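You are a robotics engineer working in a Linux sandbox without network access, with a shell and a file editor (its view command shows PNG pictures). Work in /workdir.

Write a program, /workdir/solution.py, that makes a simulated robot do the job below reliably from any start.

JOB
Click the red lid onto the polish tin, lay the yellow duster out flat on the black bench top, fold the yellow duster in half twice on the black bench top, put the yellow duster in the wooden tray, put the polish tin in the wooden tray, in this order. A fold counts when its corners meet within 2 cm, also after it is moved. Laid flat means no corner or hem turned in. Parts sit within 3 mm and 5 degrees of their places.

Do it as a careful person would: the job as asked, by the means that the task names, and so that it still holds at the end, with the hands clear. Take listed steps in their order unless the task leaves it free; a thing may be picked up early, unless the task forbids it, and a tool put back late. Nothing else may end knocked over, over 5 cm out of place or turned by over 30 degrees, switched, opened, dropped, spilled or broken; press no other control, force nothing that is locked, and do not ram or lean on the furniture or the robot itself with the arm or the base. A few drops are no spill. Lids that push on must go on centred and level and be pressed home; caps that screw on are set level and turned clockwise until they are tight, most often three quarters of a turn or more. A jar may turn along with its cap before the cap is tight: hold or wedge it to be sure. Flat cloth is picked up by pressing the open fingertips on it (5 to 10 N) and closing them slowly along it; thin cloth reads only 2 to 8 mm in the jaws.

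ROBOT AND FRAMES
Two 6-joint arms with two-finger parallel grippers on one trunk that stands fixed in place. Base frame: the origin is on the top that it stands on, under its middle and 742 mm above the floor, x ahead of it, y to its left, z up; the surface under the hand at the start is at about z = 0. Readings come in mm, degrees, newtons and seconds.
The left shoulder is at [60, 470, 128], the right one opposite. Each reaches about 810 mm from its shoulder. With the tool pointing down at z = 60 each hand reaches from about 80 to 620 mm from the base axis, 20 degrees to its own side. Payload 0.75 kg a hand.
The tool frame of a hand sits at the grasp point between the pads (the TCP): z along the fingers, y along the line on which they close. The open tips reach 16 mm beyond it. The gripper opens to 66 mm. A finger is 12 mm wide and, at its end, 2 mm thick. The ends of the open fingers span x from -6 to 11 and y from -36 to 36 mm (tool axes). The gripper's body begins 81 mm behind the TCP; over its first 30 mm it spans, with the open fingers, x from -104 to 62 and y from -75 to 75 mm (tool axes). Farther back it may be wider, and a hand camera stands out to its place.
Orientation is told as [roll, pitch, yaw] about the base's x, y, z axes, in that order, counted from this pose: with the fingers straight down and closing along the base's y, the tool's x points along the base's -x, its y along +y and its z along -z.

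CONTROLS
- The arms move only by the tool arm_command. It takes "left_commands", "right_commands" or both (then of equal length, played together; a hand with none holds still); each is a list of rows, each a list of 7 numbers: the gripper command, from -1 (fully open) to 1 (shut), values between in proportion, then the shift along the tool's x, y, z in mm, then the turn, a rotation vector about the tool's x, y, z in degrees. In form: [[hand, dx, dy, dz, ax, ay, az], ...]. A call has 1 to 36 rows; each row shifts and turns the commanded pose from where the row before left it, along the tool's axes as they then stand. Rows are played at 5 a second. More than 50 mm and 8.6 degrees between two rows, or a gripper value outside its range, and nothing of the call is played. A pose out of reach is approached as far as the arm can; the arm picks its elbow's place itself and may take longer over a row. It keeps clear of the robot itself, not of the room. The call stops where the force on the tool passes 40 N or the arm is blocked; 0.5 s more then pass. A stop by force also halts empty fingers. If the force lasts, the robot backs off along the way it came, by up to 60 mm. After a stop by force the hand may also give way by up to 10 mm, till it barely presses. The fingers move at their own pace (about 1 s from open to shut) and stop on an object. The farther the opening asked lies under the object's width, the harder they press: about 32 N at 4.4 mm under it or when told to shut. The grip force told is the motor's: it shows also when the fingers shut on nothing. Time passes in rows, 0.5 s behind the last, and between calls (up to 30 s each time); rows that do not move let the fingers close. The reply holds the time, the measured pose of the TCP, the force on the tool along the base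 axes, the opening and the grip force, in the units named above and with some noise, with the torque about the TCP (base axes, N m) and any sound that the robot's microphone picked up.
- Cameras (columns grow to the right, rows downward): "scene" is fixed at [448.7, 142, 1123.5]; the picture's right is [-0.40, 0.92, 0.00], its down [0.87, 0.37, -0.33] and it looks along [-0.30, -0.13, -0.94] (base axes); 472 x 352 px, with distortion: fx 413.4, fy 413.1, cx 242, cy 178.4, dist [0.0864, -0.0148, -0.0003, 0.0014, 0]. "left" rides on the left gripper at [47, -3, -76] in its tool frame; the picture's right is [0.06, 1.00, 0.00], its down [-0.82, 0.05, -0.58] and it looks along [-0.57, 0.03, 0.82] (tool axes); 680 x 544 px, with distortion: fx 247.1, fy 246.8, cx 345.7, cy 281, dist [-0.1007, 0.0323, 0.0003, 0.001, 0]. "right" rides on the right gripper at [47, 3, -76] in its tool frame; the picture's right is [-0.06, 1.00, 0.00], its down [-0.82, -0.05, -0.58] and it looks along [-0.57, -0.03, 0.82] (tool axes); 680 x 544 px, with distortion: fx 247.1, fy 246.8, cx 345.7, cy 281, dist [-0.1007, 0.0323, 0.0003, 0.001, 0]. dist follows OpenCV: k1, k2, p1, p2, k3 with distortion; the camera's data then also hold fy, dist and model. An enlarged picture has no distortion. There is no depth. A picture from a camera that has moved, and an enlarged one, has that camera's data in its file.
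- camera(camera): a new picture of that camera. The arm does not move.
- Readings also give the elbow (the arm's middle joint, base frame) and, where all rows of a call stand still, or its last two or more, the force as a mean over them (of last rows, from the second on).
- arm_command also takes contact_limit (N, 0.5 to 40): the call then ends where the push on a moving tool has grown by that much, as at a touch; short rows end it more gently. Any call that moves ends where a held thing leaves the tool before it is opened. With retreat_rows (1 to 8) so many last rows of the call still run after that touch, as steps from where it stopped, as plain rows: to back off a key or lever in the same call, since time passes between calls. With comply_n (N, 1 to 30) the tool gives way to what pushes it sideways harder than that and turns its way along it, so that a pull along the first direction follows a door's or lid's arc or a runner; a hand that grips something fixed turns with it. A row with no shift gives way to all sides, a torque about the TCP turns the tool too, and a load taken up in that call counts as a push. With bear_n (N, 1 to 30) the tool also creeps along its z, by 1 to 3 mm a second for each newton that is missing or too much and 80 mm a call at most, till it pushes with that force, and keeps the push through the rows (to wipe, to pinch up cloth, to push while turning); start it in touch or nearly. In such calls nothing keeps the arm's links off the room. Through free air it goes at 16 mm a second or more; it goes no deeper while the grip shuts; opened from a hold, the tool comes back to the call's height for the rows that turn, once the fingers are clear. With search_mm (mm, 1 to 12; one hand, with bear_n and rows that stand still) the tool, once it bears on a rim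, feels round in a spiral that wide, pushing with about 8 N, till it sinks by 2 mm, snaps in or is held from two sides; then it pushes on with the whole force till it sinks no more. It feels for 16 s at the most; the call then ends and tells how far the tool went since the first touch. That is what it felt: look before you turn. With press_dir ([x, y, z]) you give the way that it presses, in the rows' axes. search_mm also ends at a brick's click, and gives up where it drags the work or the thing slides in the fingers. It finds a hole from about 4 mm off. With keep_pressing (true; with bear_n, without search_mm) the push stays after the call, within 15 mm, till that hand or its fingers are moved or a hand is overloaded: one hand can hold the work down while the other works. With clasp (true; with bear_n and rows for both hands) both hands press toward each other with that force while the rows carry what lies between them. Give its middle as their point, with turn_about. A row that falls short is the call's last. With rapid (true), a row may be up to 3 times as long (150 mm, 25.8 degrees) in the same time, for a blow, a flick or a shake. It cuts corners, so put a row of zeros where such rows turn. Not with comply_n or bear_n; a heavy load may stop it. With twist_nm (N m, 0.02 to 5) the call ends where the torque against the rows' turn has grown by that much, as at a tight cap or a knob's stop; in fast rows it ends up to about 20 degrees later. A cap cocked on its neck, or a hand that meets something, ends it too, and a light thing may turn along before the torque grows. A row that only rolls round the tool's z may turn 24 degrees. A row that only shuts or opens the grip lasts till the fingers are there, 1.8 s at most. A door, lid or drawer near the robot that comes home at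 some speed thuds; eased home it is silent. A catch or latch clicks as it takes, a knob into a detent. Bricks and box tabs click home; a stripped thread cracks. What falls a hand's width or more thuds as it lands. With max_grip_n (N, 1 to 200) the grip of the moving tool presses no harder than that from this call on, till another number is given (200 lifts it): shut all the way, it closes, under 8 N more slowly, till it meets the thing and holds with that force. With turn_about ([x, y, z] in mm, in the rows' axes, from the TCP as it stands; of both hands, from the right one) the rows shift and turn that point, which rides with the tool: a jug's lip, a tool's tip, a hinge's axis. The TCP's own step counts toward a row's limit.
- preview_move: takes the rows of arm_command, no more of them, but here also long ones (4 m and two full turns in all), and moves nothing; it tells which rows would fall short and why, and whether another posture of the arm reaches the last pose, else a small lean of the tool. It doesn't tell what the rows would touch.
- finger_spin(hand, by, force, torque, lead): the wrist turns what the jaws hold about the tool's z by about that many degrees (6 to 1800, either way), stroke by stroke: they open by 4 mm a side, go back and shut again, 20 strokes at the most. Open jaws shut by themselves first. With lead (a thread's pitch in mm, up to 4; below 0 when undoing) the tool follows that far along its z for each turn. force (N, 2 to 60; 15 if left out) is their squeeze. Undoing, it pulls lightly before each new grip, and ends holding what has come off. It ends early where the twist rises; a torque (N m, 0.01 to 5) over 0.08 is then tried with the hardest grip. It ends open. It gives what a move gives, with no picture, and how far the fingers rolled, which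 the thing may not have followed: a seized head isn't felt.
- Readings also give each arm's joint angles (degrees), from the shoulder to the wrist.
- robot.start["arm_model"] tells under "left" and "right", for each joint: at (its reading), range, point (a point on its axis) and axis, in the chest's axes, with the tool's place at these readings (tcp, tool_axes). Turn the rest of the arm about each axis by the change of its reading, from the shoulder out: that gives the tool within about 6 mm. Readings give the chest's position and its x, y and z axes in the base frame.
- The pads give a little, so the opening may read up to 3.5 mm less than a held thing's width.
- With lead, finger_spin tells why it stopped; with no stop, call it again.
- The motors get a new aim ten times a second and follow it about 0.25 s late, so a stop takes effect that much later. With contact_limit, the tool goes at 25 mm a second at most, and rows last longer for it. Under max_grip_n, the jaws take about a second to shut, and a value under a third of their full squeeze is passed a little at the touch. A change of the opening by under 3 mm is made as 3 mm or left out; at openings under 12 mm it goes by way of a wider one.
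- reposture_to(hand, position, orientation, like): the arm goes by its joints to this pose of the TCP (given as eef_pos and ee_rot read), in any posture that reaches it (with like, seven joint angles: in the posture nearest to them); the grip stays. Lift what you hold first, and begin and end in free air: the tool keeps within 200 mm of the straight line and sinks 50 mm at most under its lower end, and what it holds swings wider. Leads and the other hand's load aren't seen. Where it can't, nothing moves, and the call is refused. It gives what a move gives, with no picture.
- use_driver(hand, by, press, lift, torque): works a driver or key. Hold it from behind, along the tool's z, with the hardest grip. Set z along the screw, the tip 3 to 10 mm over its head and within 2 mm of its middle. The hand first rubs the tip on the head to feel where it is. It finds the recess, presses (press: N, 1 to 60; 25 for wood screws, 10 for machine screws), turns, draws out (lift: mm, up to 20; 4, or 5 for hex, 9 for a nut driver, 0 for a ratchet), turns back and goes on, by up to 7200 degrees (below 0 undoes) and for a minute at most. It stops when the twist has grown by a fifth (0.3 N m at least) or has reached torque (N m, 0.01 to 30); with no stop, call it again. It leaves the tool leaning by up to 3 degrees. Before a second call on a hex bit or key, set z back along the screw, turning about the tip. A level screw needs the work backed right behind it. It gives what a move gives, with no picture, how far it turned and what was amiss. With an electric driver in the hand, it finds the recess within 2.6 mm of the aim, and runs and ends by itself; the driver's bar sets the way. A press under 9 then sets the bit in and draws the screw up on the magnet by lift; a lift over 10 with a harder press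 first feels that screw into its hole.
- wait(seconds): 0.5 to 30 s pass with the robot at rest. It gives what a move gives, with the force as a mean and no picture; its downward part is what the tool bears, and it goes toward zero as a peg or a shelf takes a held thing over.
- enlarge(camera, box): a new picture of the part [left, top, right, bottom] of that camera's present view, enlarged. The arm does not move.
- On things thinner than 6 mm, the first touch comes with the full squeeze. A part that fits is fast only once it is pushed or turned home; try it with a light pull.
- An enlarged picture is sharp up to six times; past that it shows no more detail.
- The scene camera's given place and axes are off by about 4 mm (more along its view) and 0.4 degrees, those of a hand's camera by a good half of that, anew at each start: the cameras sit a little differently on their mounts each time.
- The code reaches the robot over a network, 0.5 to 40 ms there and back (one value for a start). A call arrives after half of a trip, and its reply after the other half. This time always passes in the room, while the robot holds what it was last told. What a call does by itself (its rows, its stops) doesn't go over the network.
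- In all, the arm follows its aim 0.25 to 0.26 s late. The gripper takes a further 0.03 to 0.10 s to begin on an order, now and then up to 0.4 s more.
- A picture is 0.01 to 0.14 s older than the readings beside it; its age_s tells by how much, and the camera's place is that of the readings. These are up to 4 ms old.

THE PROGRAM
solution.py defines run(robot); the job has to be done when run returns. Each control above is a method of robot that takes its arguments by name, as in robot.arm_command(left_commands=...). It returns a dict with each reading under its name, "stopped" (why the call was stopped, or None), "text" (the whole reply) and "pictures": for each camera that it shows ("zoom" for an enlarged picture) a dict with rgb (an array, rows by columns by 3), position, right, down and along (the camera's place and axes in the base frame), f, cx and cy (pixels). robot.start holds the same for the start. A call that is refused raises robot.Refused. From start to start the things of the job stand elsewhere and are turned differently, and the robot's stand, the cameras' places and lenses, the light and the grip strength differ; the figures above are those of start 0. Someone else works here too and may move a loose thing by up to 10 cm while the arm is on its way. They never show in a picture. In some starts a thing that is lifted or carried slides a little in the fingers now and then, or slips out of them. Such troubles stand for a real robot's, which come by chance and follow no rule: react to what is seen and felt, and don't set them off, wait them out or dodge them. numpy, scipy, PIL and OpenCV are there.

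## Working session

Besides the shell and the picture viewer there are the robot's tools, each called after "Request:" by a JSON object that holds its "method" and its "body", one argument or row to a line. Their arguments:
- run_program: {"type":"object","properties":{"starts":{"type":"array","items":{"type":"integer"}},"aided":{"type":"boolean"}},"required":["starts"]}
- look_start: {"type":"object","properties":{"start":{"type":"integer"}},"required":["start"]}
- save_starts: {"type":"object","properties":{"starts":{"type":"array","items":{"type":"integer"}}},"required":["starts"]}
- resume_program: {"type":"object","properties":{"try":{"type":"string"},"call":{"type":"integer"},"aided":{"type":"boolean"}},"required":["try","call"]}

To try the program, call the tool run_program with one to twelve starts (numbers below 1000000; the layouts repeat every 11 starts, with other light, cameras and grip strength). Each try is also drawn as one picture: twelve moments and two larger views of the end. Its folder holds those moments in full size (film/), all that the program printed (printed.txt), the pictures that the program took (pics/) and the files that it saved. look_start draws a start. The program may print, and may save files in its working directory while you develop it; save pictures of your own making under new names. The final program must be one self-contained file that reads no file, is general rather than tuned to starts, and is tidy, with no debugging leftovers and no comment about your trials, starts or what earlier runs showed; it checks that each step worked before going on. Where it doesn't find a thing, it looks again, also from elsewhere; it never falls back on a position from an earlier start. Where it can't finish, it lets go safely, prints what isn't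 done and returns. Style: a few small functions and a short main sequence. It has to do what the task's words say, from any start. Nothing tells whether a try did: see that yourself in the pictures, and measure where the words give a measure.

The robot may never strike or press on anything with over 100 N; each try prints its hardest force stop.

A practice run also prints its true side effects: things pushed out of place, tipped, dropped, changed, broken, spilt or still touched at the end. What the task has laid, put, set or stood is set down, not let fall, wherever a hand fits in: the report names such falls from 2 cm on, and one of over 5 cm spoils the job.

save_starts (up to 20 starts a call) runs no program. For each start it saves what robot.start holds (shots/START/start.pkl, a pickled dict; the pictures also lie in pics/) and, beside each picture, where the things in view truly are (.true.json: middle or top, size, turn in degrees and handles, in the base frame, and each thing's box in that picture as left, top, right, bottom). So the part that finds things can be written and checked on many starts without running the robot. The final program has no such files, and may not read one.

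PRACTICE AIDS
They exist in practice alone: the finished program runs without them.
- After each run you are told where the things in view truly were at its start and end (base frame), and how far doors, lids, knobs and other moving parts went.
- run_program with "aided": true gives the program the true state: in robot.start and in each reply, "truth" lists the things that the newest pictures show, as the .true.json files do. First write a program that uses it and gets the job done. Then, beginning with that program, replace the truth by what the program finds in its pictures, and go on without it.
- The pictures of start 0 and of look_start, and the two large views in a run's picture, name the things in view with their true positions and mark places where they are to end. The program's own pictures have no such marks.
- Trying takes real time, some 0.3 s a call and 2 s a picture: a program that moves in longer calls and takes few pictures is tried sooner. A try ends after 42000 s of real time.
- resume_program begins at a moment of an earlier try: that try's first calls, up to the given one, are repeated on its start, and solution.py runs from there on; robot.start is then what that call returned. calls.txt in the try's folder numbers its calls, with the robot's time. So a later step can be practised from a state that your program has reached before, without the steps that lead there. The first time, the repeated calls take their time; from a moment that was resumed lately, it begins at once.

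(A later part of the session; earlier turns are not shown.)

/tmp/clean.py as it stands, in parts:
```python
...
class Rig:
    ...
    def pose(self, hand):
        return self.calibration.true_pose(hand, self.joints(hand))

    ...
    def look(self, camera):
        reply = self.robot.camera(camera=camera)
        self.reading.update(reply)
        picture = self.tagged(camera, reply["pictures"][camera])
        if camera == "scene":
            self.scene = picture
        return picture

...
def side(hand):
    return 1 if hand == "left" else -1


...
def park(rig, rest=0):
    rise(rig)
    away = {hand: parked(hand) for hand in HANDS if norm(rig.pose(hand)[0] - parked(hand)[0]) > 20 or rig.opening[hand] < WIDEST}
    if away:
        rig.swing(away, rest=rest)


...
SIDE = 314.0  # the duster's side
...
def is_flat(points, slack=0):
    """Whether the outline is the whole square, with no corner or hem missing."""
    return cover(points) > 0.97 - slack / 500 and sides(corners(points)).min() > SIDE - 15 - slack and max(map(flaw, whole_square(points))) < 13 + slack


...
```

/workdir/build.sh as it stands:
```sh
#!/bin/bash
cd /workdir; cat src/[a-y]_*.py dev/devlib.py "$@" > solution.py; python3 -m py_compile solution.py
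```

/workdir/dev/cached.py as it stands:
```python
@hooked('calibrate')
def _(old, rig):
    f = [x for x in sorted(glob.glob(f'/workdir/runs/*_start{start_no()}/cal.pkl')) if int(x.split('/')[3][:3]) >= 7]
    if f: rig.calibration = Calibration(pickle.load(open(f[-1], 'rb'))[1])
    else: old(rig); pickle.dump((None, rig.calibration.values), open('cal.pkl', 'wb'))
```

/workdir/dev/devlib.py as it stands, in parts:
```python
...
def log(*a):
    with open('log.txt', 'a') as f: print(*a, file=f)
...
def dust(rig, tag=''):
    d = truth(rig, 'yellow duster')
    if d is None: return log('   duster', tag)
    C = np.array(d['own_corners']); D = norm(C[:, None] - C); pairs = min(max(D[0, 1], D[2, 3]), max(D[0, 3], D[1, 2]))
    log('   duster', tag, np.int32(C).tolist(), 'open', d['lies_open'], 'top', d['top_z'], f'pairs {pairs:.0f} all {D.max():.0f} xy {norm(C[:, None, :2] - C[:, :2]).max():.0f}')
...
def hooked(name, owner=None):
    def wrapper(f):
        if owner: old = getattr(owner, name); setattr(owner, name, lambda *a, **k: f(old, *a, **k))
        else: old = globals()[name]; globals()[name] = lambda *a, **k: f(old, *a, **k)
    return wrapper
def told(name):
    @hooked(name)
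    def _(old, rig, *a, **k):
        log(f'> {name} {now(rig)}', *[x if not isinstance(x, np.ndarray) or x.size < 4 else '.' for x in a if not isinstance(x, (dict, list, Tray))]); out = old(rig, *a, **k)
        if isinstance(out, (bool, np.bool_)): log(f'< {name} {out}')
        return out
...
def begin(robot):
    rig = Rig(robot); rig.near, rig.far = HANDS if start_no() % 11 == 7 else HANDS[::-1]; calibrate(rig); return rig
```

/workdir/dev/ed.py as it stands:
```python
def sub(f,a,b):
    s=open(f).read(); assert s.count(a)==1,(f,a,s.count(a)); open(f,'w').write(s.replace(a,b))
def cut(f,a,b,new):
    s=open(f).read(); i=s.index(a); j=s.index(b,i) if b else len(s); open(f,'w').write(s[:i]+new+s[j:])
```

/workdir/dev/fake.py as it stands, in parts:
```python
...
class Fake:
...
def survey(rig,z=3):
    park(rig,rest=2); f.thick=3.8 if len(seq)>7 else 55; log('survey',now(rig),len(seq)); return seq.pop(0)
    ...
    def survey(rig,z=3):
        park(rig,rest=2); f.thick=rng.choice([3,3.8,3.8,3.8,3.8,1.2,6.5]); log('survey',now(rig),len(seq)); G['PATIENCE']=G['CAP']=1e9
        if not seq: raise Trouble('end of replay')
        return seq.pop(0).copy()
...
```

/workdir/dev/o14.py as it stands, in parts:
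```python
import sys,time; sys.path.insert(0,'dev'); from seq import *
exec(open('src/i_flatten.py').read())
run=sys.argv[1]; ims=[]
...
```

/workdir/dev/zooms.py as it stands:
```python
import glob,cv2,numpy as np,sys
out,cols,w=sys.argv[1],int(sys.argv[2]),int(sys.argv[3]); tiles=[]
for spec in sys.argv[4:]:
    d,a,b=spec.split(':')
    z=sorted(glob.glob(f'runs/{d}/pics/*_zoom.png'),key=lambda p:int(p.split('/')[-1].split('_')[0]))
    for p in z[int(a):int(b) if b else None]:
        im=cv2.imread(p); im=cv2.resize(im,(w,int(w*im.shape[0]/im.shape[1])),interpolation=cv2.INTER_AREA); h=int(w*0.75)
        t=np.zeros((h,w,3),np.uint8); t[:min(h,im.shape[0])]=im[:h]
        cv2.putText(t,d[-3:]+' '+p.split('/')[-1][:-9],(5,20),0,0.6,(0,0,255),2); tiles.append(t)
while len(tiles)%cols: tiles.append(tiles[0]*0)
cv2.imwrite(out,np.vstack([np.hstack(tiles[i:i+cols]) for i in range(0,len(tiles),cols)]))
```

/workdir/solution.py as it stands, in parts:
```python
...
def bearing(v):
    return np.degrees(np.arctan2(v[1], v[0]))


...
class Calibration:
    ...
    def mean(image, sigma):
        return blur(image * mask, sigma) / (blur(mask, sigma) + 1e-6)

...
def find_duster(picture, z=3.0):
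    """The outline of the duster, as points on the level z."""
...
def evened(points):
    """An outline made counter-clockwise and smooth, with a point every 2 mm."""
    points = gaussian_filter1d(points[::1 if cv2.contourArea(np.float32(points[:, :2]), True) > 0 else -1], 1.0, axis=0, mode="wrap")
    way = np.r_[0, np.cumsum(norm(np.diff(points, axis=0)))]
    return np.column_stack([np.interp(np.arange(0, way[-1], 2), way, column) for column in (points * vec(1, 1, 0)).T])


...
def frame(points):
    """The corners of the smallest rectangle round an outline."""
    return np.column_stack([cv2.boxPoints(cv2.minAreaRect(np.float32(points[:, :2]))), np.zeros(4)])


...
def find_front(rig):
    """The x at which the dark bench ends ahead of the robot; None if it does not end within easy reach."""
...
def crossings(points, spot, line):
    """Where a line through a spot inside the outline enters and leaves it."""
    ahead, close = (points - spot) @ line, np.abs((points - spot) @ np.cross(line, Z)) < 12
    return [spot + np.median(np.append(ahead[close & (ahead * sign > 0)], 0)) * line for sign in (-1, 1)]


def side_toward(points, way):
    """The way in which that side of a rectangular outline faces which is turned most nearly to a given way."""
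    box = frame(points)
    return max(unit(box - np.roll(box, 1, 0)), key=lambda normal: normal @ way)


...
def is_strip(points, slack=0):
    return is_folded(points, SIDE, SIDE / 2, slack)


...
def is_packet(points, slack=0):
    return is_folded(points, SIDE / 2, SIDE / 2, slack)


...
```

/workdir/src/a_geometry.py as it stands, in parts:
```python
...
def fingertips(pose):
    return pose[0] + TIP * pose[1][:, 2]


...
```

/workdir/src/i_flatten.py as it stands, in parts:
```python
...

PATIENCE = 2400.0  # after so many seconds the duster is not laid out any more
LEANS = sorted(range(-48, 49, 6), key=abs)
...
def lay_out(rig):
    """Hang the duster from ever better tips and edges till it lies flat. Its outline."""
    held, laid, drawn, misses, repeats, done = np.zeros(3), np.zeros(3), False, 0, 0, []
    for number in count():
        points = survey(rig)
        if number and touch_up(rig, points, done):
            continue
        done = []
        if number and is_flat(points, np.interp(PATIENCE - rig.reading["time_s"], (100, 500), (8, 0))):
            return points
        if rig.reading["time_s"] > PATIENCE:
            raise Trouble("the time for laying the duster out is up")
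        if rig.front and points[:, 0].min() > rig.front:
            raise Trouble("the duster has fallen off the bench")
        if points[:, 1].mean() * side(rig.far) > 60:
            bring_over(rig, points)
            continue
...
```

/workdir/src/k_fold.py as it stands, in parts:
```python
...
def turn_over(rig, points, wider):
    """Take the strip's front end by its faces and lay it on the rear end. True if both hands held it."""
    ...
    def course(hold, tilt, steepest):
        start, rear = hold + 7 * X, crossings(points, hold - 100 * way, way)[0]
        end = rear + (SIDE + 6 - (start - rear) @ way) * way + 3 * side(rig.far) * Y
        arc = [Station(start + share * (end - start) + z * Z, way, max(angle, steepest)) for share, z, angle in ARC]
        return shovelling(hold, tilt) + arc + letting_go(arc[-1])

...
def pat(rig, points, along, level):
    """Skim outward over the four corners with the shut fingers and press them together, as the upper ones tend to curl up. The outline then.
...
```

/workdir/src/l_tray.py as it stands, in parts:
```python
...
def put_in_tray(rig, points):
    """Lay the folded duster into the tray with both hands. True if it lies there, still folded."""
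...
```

View /workdir/v/flat.png

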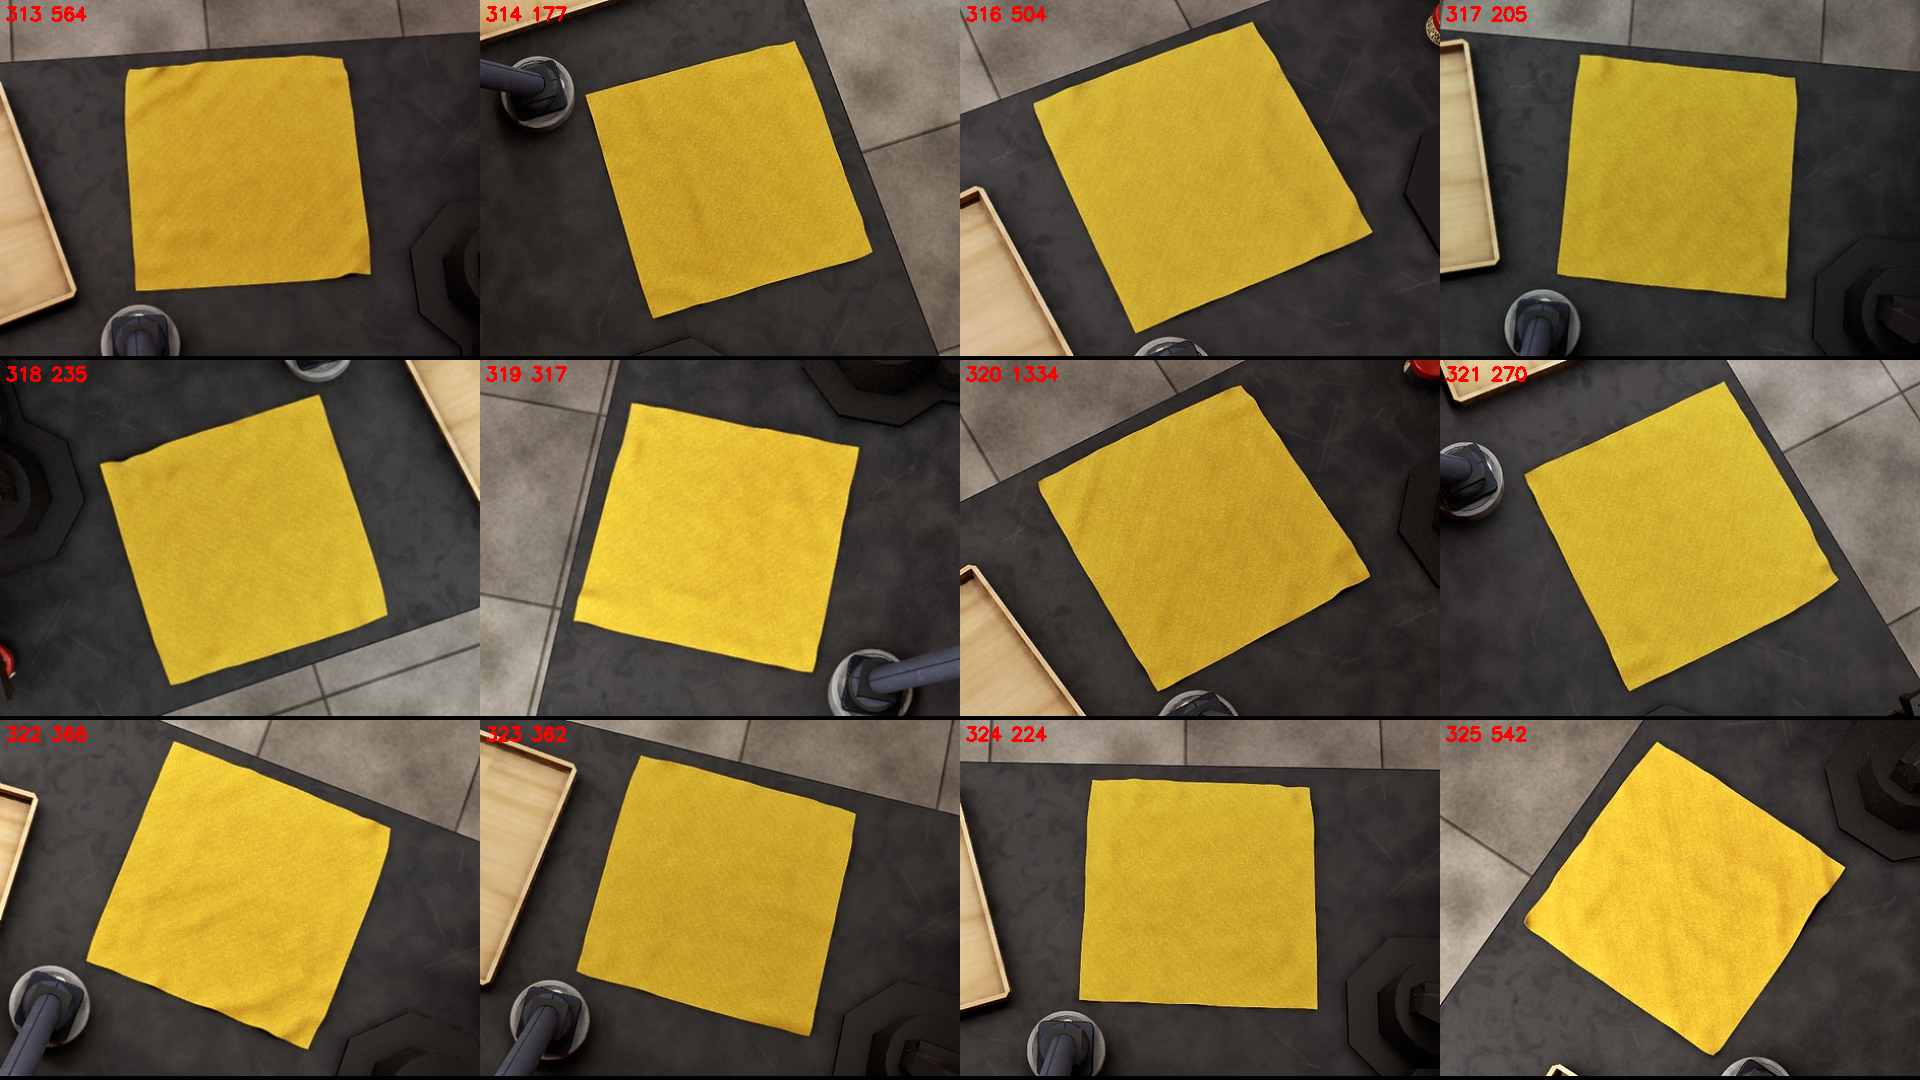

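View /workdir/v/z.png

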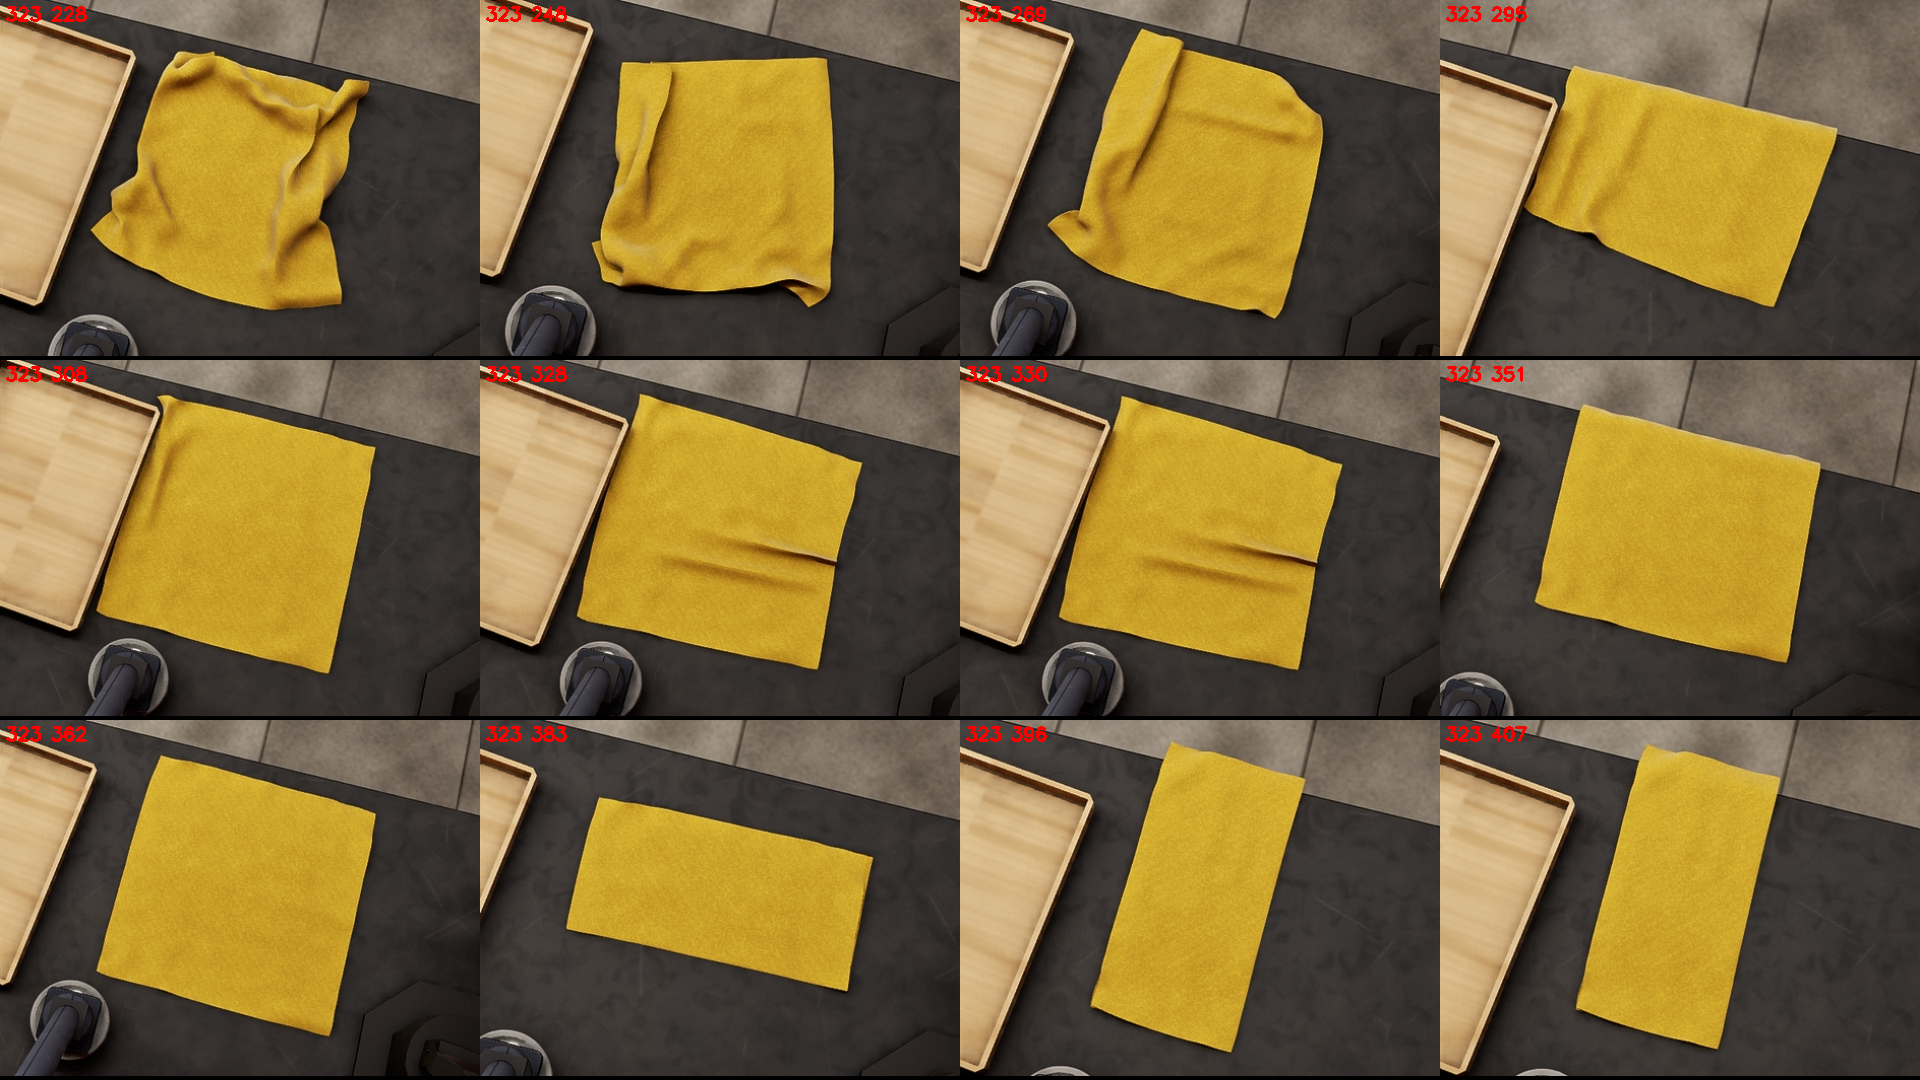

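```bash
cd /workdir; cat > /tmp/off.py <<'E'
import glob,cv2,numpy as np,sys,json,runpy
G=runpy.run_path('/workdir/solution.py')['run'].__globals__; globals().update({k:v for k,v in G.items() if not k.startswith('__')})
def load(p):
    d=json.load(open(p[:-4]+'.json')); d={k:(np.array(v,float) if isinstance(v,list) else v) for k,v in d.items()}; d['rgb']=cv2.imread(p)[...,::-1].copy(); d['camera']='scene'; return d
true={313:16,314:19,316:16,317:2,318:10,319:13,320:2,321:10,322:16,323:6,324:4,325:-2}
class R:
    def look_at(s,*a): return s.p
for d in sorted(glob.glob('runs/077_*'))+sorted(glob.glob('runs/069_*')):
    z=sorted(glob.glob(d+'/pics/*_zoom.png'),key=lambda p:int(p.split('/')[-1].split('_')[0])); r=R(); r.p=load(z[3]); front=find_front(r); last=None
    for p in z[-16:]:
        pic=load(p); P=find_duster(pic,6)
        if P is None: continue
        P=evened(P)
        if last is not None and is_packet(P) and is_strip(last,10):
            way=side_toward(last,X); out=np.cross(Z,way); m=frame(last).mean(0); res=[]
            for o in (55,-55):
                rear=crossings(last,m+o*out-60*way,way)[0]; t,c=crossings(P,m+o*out-70*way,way)
                res+=[rear[0]+314-front,(c-rear)@way,(rear-t)@way]
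            print(d[-3:],true.get(int(d[-3:])),'front %.0f'%front,'far jut %.1f c-r %.1f over %.1f | near jut %.1f c-r %.1f over %.1f'%tuple(res),'cam',pic['position'].round(),'twist %.1f'%bearing(way)); break
        last=P
E
python3 /tmp/off.py
```

```text
313 16 front 401 far jut 21.5 c-r 147.9 over 10.8 | near jut 20.5 c-r 146.3 over 10.9 cam [ -64.    3. 1214.] twist -0.2
314 19 front 412 far jut 18.8 c-r 143.4 over 19.0 | near jut 19.4 c-r 145.2 over 12.4 cam [  25. -215. 1176.] twist 0.1
316 16 front 401 far jut 21.1 c-r 148.8 over 10.9 | near jut 22.8 c-r 149.8 over 4.9 cam [ -95.  248. 1110.] twist 1.1
317 2 front 405 far jut 24.9 c-r 155.0 over 1.5 | near jut 16.3 c-r 154.1 over 5.4 cam [  27.  -52. 1173.] twist -2.8
318 10 front 414 far jut 25.9 c-r 148.4 over 5.9 | near jut 22.2 c-r 153.9 over 3.9 cam [ 214.  -41. 1218.] twist -0.5
319 13 front 408 far jut 20.7 c-r 149.4 over 8.7 | near jut 21.1 c-r 146.8 over 15.6 cam [ 132.  225. 1161.] twist 0.0
320 2 front 419 far jut 23.9 c-r 145.8 over 10.8 | near jut 18.1 c-r 153.2 over 4.6 cam [ -69.  270. 1125.] twist -0.8
321 10 front 415 far jut 19.9 c-r 152.7 over 5.1 | near jut 20.3 c-r 151.2 over 8.8 cam [  -6. -224. 1016.] twist 0.7
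322 16 front 424 far jut 18.8 c-r 146.5 over 15.8 | near jut 18.2 c-r 145.7 over 16.6 cam [   7.  -24. 1204.] twist 0.2
323 6 front 395 far jut 25.1 c-r 152.2 over 5.5 | near jut 22.1 c-r 152.5 over 5.9 cam [ -33.  -91. 1204.] twist 0.5
324 4 front 405 far jut 21.8 c-r 154.5 over 3.3 | near jut 21.4 c-r 153.5 over 6.5 cam [ -97.  -74. 1208.] twist -0.3
325 -2 front 406 far jut 21.2 c-r 149.8 over 5.4 | near jut 17.3 c-r 150.0 over 8.0 cam [  52.  108. 1197.] twist -1.4
300 None front 410 far jut 23.1 c-r 155.5 over -4.8 | near jut 19.0 c-r 154.4 over 4.9 cam [ 100.   54. 1207.] twist -1.2
301 None front 398 far jut 26.2 c-r 146.6 over 9.2 | near jut 20.1 c-r 151.7 over 5.2 cam [ -12.   -5. 1212.] twist -2.8
302 None front 412 far jut 20.0 c-r 152.6 over 4.3 | near jut 20.9 c-r 150.2 over 6.5 cam [  63.  346. 1152.] twist -0.1
303 None front 411 far jut 21.1 c-r 155.4 over 1.7 | near jut 18.8 c-r 156.4 over 1.0 cam [  -4. -135. 1191.] twist -0.7
305 None front 410 far jut 21.2 c-r 152.3 over 4.2 | near jut 17.2 c-r 151.4 over 4.9 cam [  63.  -16. 1159.] twist 0.0
306 None front 402 far jut 23.6 c-r 146.0 over 7.4 | near jut 17.8 c-r 151.1 over 4.2 cam [ 576.  -57. 1450.] twist -1.7
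307 None front 398 far jut 21.2 c-r 146.7 over 5.6 | near jut 22.2 c-r 151.4 over 5.0 cam [  50.   52. 1228.] twist 0.6
308 None front 404 far jut 18.5 c-r 149.5 over 5.9 | near jut 19.8 c-r 143.0 over -2.2 cam [ 152.  185. 1172.] twist 0.4
309 None front 404 far jut 19.8 c-r 145.2 over 9.2 | near jut 21.4 c-r 156.2 over -0.2 cam [ -51.  -80. 1168.] twist 0.6
310 None front 405 far jut 25.2 c-r 153.6 over 5.6 | near jut 24.6 c-r 154.1 over 2.7 cam [-126. -132. 1048.] twist 0.6
311 None front 412 far jut 20.3 c-r 149.7 over 7.2 | near jut 20.0 c-r 155.1 over -4.0 cam [ 286.   21. 1194.] twist -0.4
312 None front 414 far jut 20.4 c-r 151.3 over 4.7 | near jut 20.3 c-r 149.2 over 7.6 cam [  47.  163. 1199.] twist 0.7
```

```bash
cd /workdir; python3 dev/zooms.py v/z.png 8 240 077_start320:12:76
```

```text
(no output)
```

View /workdir/v/z.png

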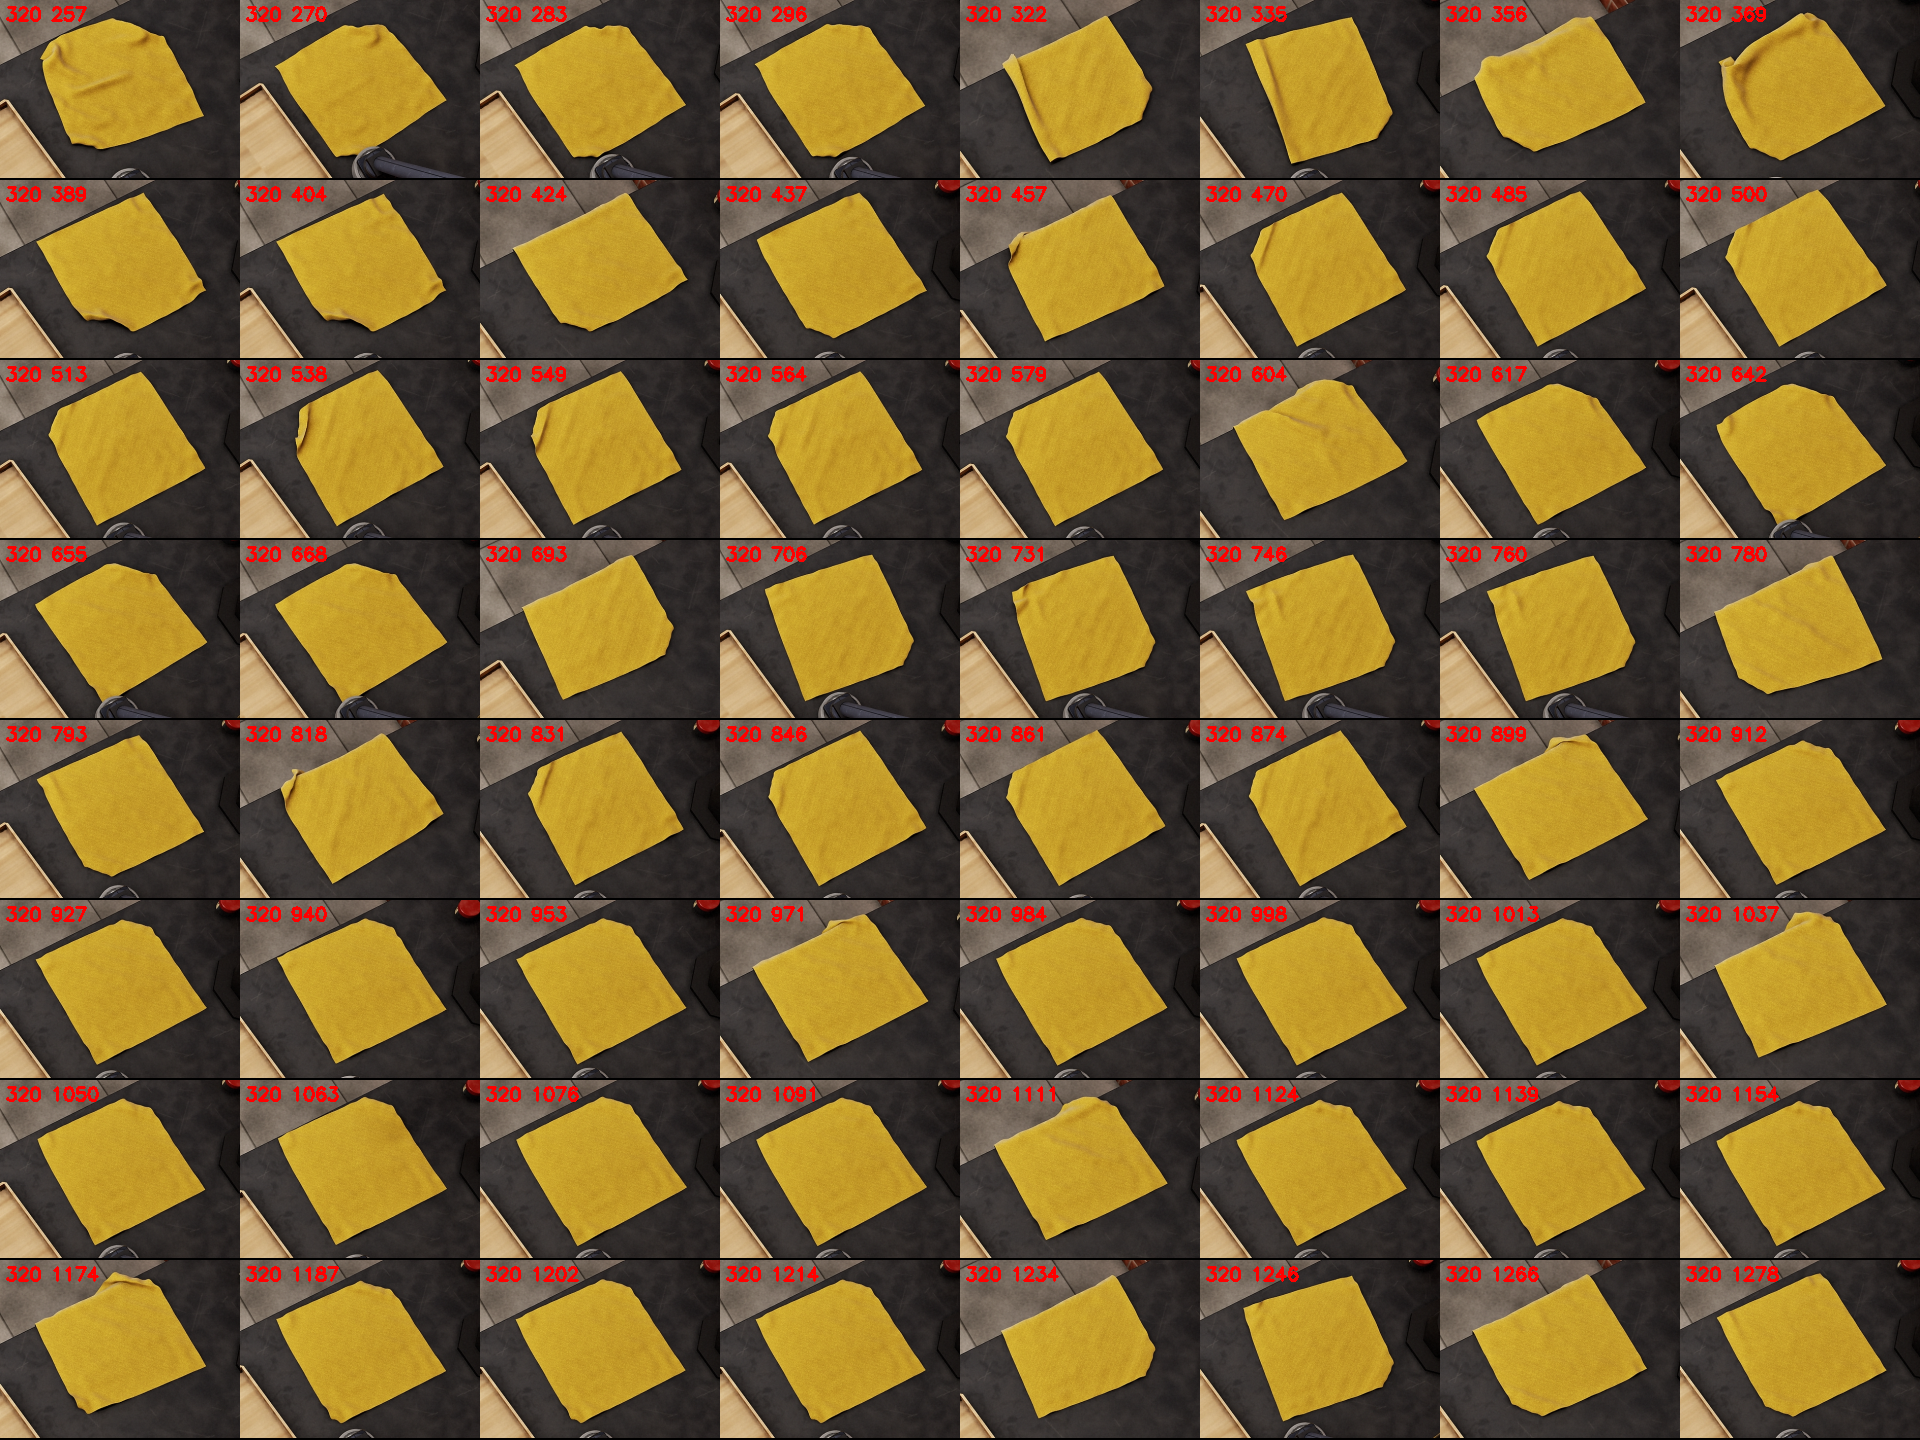

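```bash
cd /workdir; grep -n enlarge runs/077_start323/calls.txt | awk '{print $1}' | cut -d: -f1 | tr '\n' ' '; echo; ls runs/077_start323/pics/*zoom.png | sed 's/.*\///; s/_zoom.png//' | sort -n | tr '\n' ' '; echo; sed -n 240,330p runs/077_start323/calls.txt | awk '{printf "%s %s %s(%.1f); ", $1,$2,substr($4,1,3),$2-p; p=$2}'; echo; ls runs/077_start323/pics | grep png | sort -n | awk -F_ '$1>=268 && $1<=330' | tr '\n' ' '
```

```text
3 4 5 38 93 95 109 127 151 176 201 220 240 265 278 298 300 320 331 351 364 375 390 404 416 432 434 447 451 471 487 
003 004 005 043 109 111 128 149 175 201 228 248 269 295 308 328 330 351 362 383 396 407 422 436 448 464 466 479 483 503 519 
240 336.2 enl(336.2); 241 339.5 arm(3.3); 242 341.4 arm(1.9); 243 342.1 arm(0.7); 244 342.8 arm(0.7); 245 343.6 arm(0.8); 246 343.6 cam(0.0); 247 344.5 arm(0.9); 248 346.0 arm(1.5); 249 346.9 arm(0.9); 250 347.8 arm(0.9); 251 348.8 arm(1.0); 252 350.5 arm(1.7); 253 352.0 arm(1.5); 254 353.0 arm(1.0); 255 353.9 arm(0.9); 256 354.8 arm(0.9); 257 356.5 arm(1.7); 258 357.6 arm(1.1); 259 362.8 arm(5.2); 260 368.1 arm(5.3); 261 370.4 arm(2.3); 262 371.4 arm(1.0); 263 375.4 arm(4.0); 264 375.4 cam(0.0); 265 375.4 enl(0.0); 266 377.9 arm(2.5); 267 379.6 arm(1.7); 268 380.4 arm(0.8); 269 381.1 arm(0.7); 270 381.8 arm(0.7); 271 381.8 cam(0.0); 272 382.7 arm(0.9); 273 387.5 arm(4.8); 274 388.6 arm(1.1); 275 389.5 arm(0.9); 276 392.6 arm(3.1); 277 392.6 cam(0.0); 278 392.6 enl(0.0); 279 395.2 arm(2.6); 280 396.9 arm(1.7); 281 398.0 arm(1.1); 282 398.7 arm(0.7); 283 399.4 arm(0.7); 284 399.4 cam(0.0); 285 400.3 arm(0.9); 286 401.8 arm(1.5); 287 402.8 arm(1.0); 288 403.7 arm(0.9); 289 404.6 arm(0.9); 290 407.3 arm(2.7); 291 408.4 arm(1.1); 292 409.6 arm(1.2); 293 412.1 arm(2.5); 294 413.2 arm(1.1); 295 414.3 arm(1.1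); 296 417.2 arm(2.9); 297 417.2 cam(0.0); 298 417.2 enl(0.0); 299 417.3 cam(0.1); 300 417.3 enl(0.0); 301 420.3 arm(3.0); 302 422.1 arm(1.8); 303 422.8 arm(0.7); 304 423.5 arm(0.7); 305 424.2 arm(0.7); 306 424.2 cam(0.0); 307 425.0 arm(0.8); 308 426.5 arm(1.5); 309 427.4 arm(0.9); 310 428.3 arm(0.9); 311 429.2 arm(0.9); 312 431.0 arm(1.8); 313 432.2 arm(1.2); 314 437.1 arm(4.9); 315 442.2 arm(5.1); 316 444.4 arm(2.2); 317 445.1 arm(0.7); 318 448.6 arm(3.5); 319 448.6 cam(0.0); 320 448.6 enl(0.0); 321 451.9 arm(3.3); 322 453.6 arm(1.7); 323 454.3 arm(0.7); 324 454.3 cam(0.0); 325 455.3 arm(1.0); 326 458.8 arm(3.5); 327 459.9 arm(1.1); 328 460.9 arm(1.0); 329 464.4 arm(3.5); 330 464.4 cam(0.0); 
268_scene.png 269_zoom.png 275_scene.png 294_scene.png 295_zoom.png 301_scene.png 307_scene.png 308_zoom.png 314_scene.png 327_scene.png 328_zoom.png 329_scene.png 330_zoom.png 
```

```bash
cd /workdir; python3 - <<'E'
import sys; sys.path.insert(0,'dev')
from ed import *
sub('src/k_fold.py','end = rear + (SIDE + 6 - (start - rear) @ way) * way','end = rear + (SIDE + 14 - (start - rear) @ way) * way')
sub('src/i_flatten.py','PATIENCE = 2400.0','PATIENCE = 3600.0')
sub('src/i_flatten.py','''        if number and is_flat(points,''','''        clear_of_tray = (points[:, 1] * side(rig.far)).max() < 15
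        if number and clear_of_tray and is_flat(points,''')
E
cat > dev/e43.py <<'E'
for name in ('pat', 'lies_smooth'): told(name)
@hooked('settle', Rig)
def _(old, rig, goals, within=2.0, tries=3):
    out = old(rig, goals, within, tries)
    if tries == 1: rig.look('scene'); dust(rig, f'settled goal {[np.round(fingertips(p[:2]), 1).tolist() for p in goals.values()]} tips {[np.round(fingertips(rig.pose(h)), 1).tolist() for h in goals]}')
    return out
def run(robot):
    rig = begin(robot); log('T', time.time()); rig.front = find_front(rig)
    points = survey(rig, 6); turn_over(rig, points, 0); points = survey(rig, 6); points = pat(rig, points, -X, 0); put_in_tray(rig, points); park(rig)
    log('T', time.time())
E
./build.sh dev/full.py dev/cached.py dev/e43.py
```

```text
(no output)
```

Request:
{"method": "resume_program", "body": {
  "try": "077_start314",
  "call": 216,
  "aided": true
}}

```text
start 314: the program ran to its end; ended at 553 s after 233 calls; force stops 0; side effects: none; picture: runs/078_start314/film.png
truly, at the start (base frame, mm): polish tin middle [251.0, -212.0, 18.0], turned 168.0 degrees; polish tin lid middle [300.0, -333.0, 7.0], turned -88.0 degrees; yellow duster middle [-196.0, -110.0, 25.0], its own corners [[-164.0, -148.0, 1.0], [-145.0, -19.0, 2.0], [-147.0, -116.0, 59.0], [-212.0, -218.0, 7.0]], 18% lying open; black bench top top [90.0, -100.0, 0.0], turned 90.0 degrees; wooden tray top [73.0, 220.0, 6.0], turned 91.0 degrees
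truly, at the end (base frame, mm): polish tin middle [284.0, -539.0, 18.0], turned 113.0 degrees; polish tin lid middle [284.0, -539.0, 33.0], turned -120.0 degrees; yellow duster middle [113.0, 205.0, 10.0], its own corners [[200.0, 246.0, 9.0], [205.0, 247.0, 7.0], [202.0, 265.0, 9.0], [203.0, 268.0, 7.0]], 27% lying open; black bench top top [90.0, -100.0, 0.0], turned 90.0 degrees; wooden tray top [83.0, 211.0, 6.0], turned 92.0 degrees; wooden tray middle [83.0, 211.0, 14.0], turned 92.0 degrees
```

```bash
cd /workdir; sed -E 's/cover=.*frame=(\[[^]]*\])/\1/' runs/078_start314/log.txt | cut -c1-300
```

```text
T 1798870497.5383332
   front 408.25
   duster LIE 1 t=329 [162.1 161.7] [[116, -1, 3], [111, 2, 1], [101, 1, 4], [97, 0, 3]] open 0.26 top 21.0 pairs 6 all 19 xy 19
> turn_over t=329 . 0
> slide t=329 right [334.8 -68.1   0. ] [354.2 -74.4   0. ] -2.315908920942574
   slid, off by [-6.9  4.2  0.4]
< slide True
   duster LIE 2 t=353 [162.1 161.7] [[116, -1, 3], [111, 2, 1], [101, 1, 4], [97, 0, 3]] open 0.26 top 21.0 pairs 6 all 19 xy 19
> slide t=353 right [334.8 -68.    0. ] [354.2 -74.4   0. ] -2.3447768569937986
   slid, off by [-6.3  4.1  0.4]
< slide True
   duster LIE 3 t=367 [162.1 161.7] [[116, -1, 3], [111, 2, 1], [101, 1, 4], [97, 0, 3]] open 0.26 top 21.0 pairs 6 all 19 xy 19
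> slide t=367 right [334.8 -68.2   0. ] [354.2 -74.4   0. ] -2.286576868618681
   slid, off by [-3.7  3.3  0.7]
< slide True
   duster LIE 4 t=380 [162.1 161.7] [[116, -1, 3], [111, 2, 1], [101, 1, 4], [97, 0, 3]] open 0.26 top 21.0 pairs 6 all 19 xy 19
> slide t=380 right [334.8 -68.2   0. ] [354.2 -74.4   0. ] -2.2866838243467997
   slid, off by [-0.3  0.5  0.2]
< slide True
   duster LIE 5 t=392 [162.1 161.8] [[116, -1, 3], [111, 2, 1], [101, 1, 4], [97, 0, 3]] open 0.26 top 21.0 pairs 6 all 19 xy 19
> slide t=392 right [334.8 -68.1   0. ] [354.2 -74.4   0. ] -2.3317989524126914
   slid, off by [-3.8  3.6  0.2]
< slide True
   duster LIE 6 t=407 [162.2 161.7] [[116, -1, 3], [111, 2, 1], [101, 1, 4], [97, 0, 3]] open 0.26 top 21.0 pairs 6 all 19 xy 19
> slide t=407 right [334.8 -68.2   0. ] [354.2 -74.4   0. ] -2.2759528240222533
   slid, off by [-3.   2.6  0.3]
< slide True
   duster LIE 7 t=422 [162.1 161.7] [[116, -1, 3], [111, 2, 1], [101, 1, 4], [97, 0, 3]] open 0.26 top 21.0 pairs 6 all 19 xy 19
> slide t=422 right [334.8 -68.2   0. ] [354.2 -74.4   0. ] -2.2907714792253002
   slid, off by [-4.3  3.9 -0. ]
< slide True
   duster LIE 8 t=435 [162.1 161.7] [[116, -1, 3], [111, 2, 1], [101, 1, 4], [97, 0, 3]] open 0.26 top 21.0 pairs 6 all 19 xy 19
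< turn_over False
   duster LIE 9 t=435 [162.1 161.7] [[116, -1, 3], [111, 2, 1], [101, 1, 4], [97, 0, 3]] open 0.26 top 21.0 pairs 6 all 19 xy 19
> pat t=435 . [-1. -0. -0.] 0
   duster LIE 10 t=451 [162.3 161.6] [[116, -1, 3], [111, 2, 1], [101, 1, 4], [97, 0, 3]] open 0.26 top 21.0 pairs 6 all 19 xy 19
> put_in_tray t=451 .
   tray [ 74. 222.   0.] 0 [73.0, 220.0, 14.0]
> slide t=451 right [178.8 -72.4   0. ] [354.2  30.    0. ] -92.30873596181743
   slid, off by [-1.1  1.2 -0.1]
< slide True
   duster LIE 11 t=468 [164.3 159.8] [[429, 88, -2], [429, 93, -11], [431, 103, -1], [430, 107, -3]] open 0.27 top 21.0 pairs 10 all 19 xy 19
   tray [ 74. 222.   0.] 0 [73.0, 220.0, 14.0]
> carry_by_faces t=468 . 0
   plan {'left': (45, -20, [25, 23], array([419.2,  77.2,  -2. ]), array([156.2, 254.6,  29. ]), 167), 'right': (45, -20, [35, 35], array([419.2, -32.9,  -2. ]), array([130.7, 147.4,  29. ]), 167)}
> take_by_faces t=468 3.3
   duster shut t=483 goal [[411.2, 77.2, 3.0], [411.2, -32.9, 3.0]] tips [[408.8, 76.5, 13.4], [412.0, -32.3, 13.4]] w=[3.3, 3.7] [[408, 87, 9], [409, 91, 9], [410, 103, 15], [411, 107, 10]] open 0.25 top 31.0 pairs 6 all 20 xy 20
< take_by_faces False
   duster LIE 12 t=490 [162.3 159.8] [[411, 90, 3], [413, 94, 1], [411, 107, 3], [410, 110, 1]] open 0.26 top 18.0 pairs 5 all 20 xy 20
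   tray [ 74. 222.   0.] 0 [73.0, 220.0, 14.0]
> slide t=490 right [347.6  15.9   0. ] [354.2  30.    0. ] -10.379163896033525
   slid, off by [ 2.4 -1.  -0.3]
< slide True
   duster LIE 13 t=507 [160.5 161.7] [[430, 90, -4], [432, 93, -10], [433, 106, -3], [433, 109, -5]] open 0.27 top 18.0 pairs 7 all 19 xy 19
   tray [ 74. 222.   0.] 0 [73.0, 220.0, 14.0]
> carry_by_faces t=507 . 5
   plan {'left': (45, -20, [27, 23], array([419.2,  74.7,  -2. ]), array([153.2, 250.6,  29. ]), 167), 'right': (45, -20, [35, 35], array([419.2, -31.8,  -2. ]), array([129.5, 146.8,  29. ]), 167)}
> take_by_faces t=507 3.3
   duster shut t=523 goal [[411.2, 74.7, 3.0], [411.2, -31.8, 3.0]] tips [[412.0, 74.0, 13.4], [410.5, -31.4, 14.9]] w=[3.7, 4.1] [[427, 79, 24], [429, 81, 25], [429, 95, 32], [430, 99, 29]] open 0.25 top 32.0 pairs 5 all 21 xy 20
< take_by_faces True
   duster hang w=[3.7, 4.1] [[15, 289, 194], [17, 290, 196], [17, 305, 202], [18, 308, 201]] open 0.1 top 202.0 pairs 3 all 20 xy 19
   duster down t=532 goal [[164.9, 247.9, 23.0], [141.2, 144.1, 23.0]] tips [[160.2, 249.8, 20.3], [134.1, 147.2, 24.2]] w=[3.7, 4.1] [[169, 252, 35], [171, 252, 37], [172, 267, 44], [176, 269, 41]] open 0.24 top 44.0 pairs 5 all 19 xy 18
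   duster LIE 14 t=540 [160.7 162.3] [[200, 246, 9], [205, 247, 7], [203, 263, 9], [203, 266, 7]] open 0.27 top 24.0 pairs 5 all 20 xy 20
   tray [ 82. 214.   0.] 2 [83.0, 211.0, 14.0]
> lies_smooth t=540 .
< lies_smooth True
> pat t=540 . [ 1.  -0.3  0. ] 6.0
   duster LIE 15 t=553 [161.5 162.2] [[200, 246, 9], [205, 247, 7], [202, 265, 9], [203, 268, 7]] open 0.27 top 24.0 pairs 5 all 22 xy 22
< put_in_tray True
T 1798870862.7150123
```

Request:
{"method": "resume_program", "body": {
  "try": "077_start314",
  "call": 200,
  "aided": true
}}

```text
start 314: the program ran to its end; ended at 375 s after 94 calls; force stops 0; side effects: none; picture: runs/079_start314/film.png
truly, at the start (base frame, mm): polish tin middle [251.0, -212.0, 18.0], turned 168.0 degrees; polish tin lid middle [300.0, -333.0, 7.0], turned -88.0 degrees; yellow duster middle [-196.0, -110.0, 25.0], its own corners [[-164.0, -148.0, 1.0], [-145.0, -19.0, 2.0], [-147.0, -116.0, 59.0], [-212.0, -218.0, 7.0]], 18% lying open; black bench top top [90.0, -100.0, 0.0], turned 90.0 degrees; wooden tray top [73.0, 220.0, 6.0], turned 91.0 degrees
truly, at the end (base frame, mm): polish tin middle [284.0, -539.0, 18.0], turned 113.0 degrees; polish tin lid middle [284.0, -539.0, 33.0], turned -120.0 degrees; yellow duster middle [109.0, 217.0, 10.0], its own corners [[195.0, 272.0, 10.0], [198.0, 275.0, 7.0], [197.0, 269.0, 13.0], [197.0, 276.0, 13.0]], 26% lying open; black bench top top [90.0, -100.0, 0.0], turned 90.0 degrees; wooden tray top [75.0, 218.0, 6.0], turned 91.0 degrees; wooden tray middle [75.0, 218.0, 14.0], turned 91.0 degrees
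```

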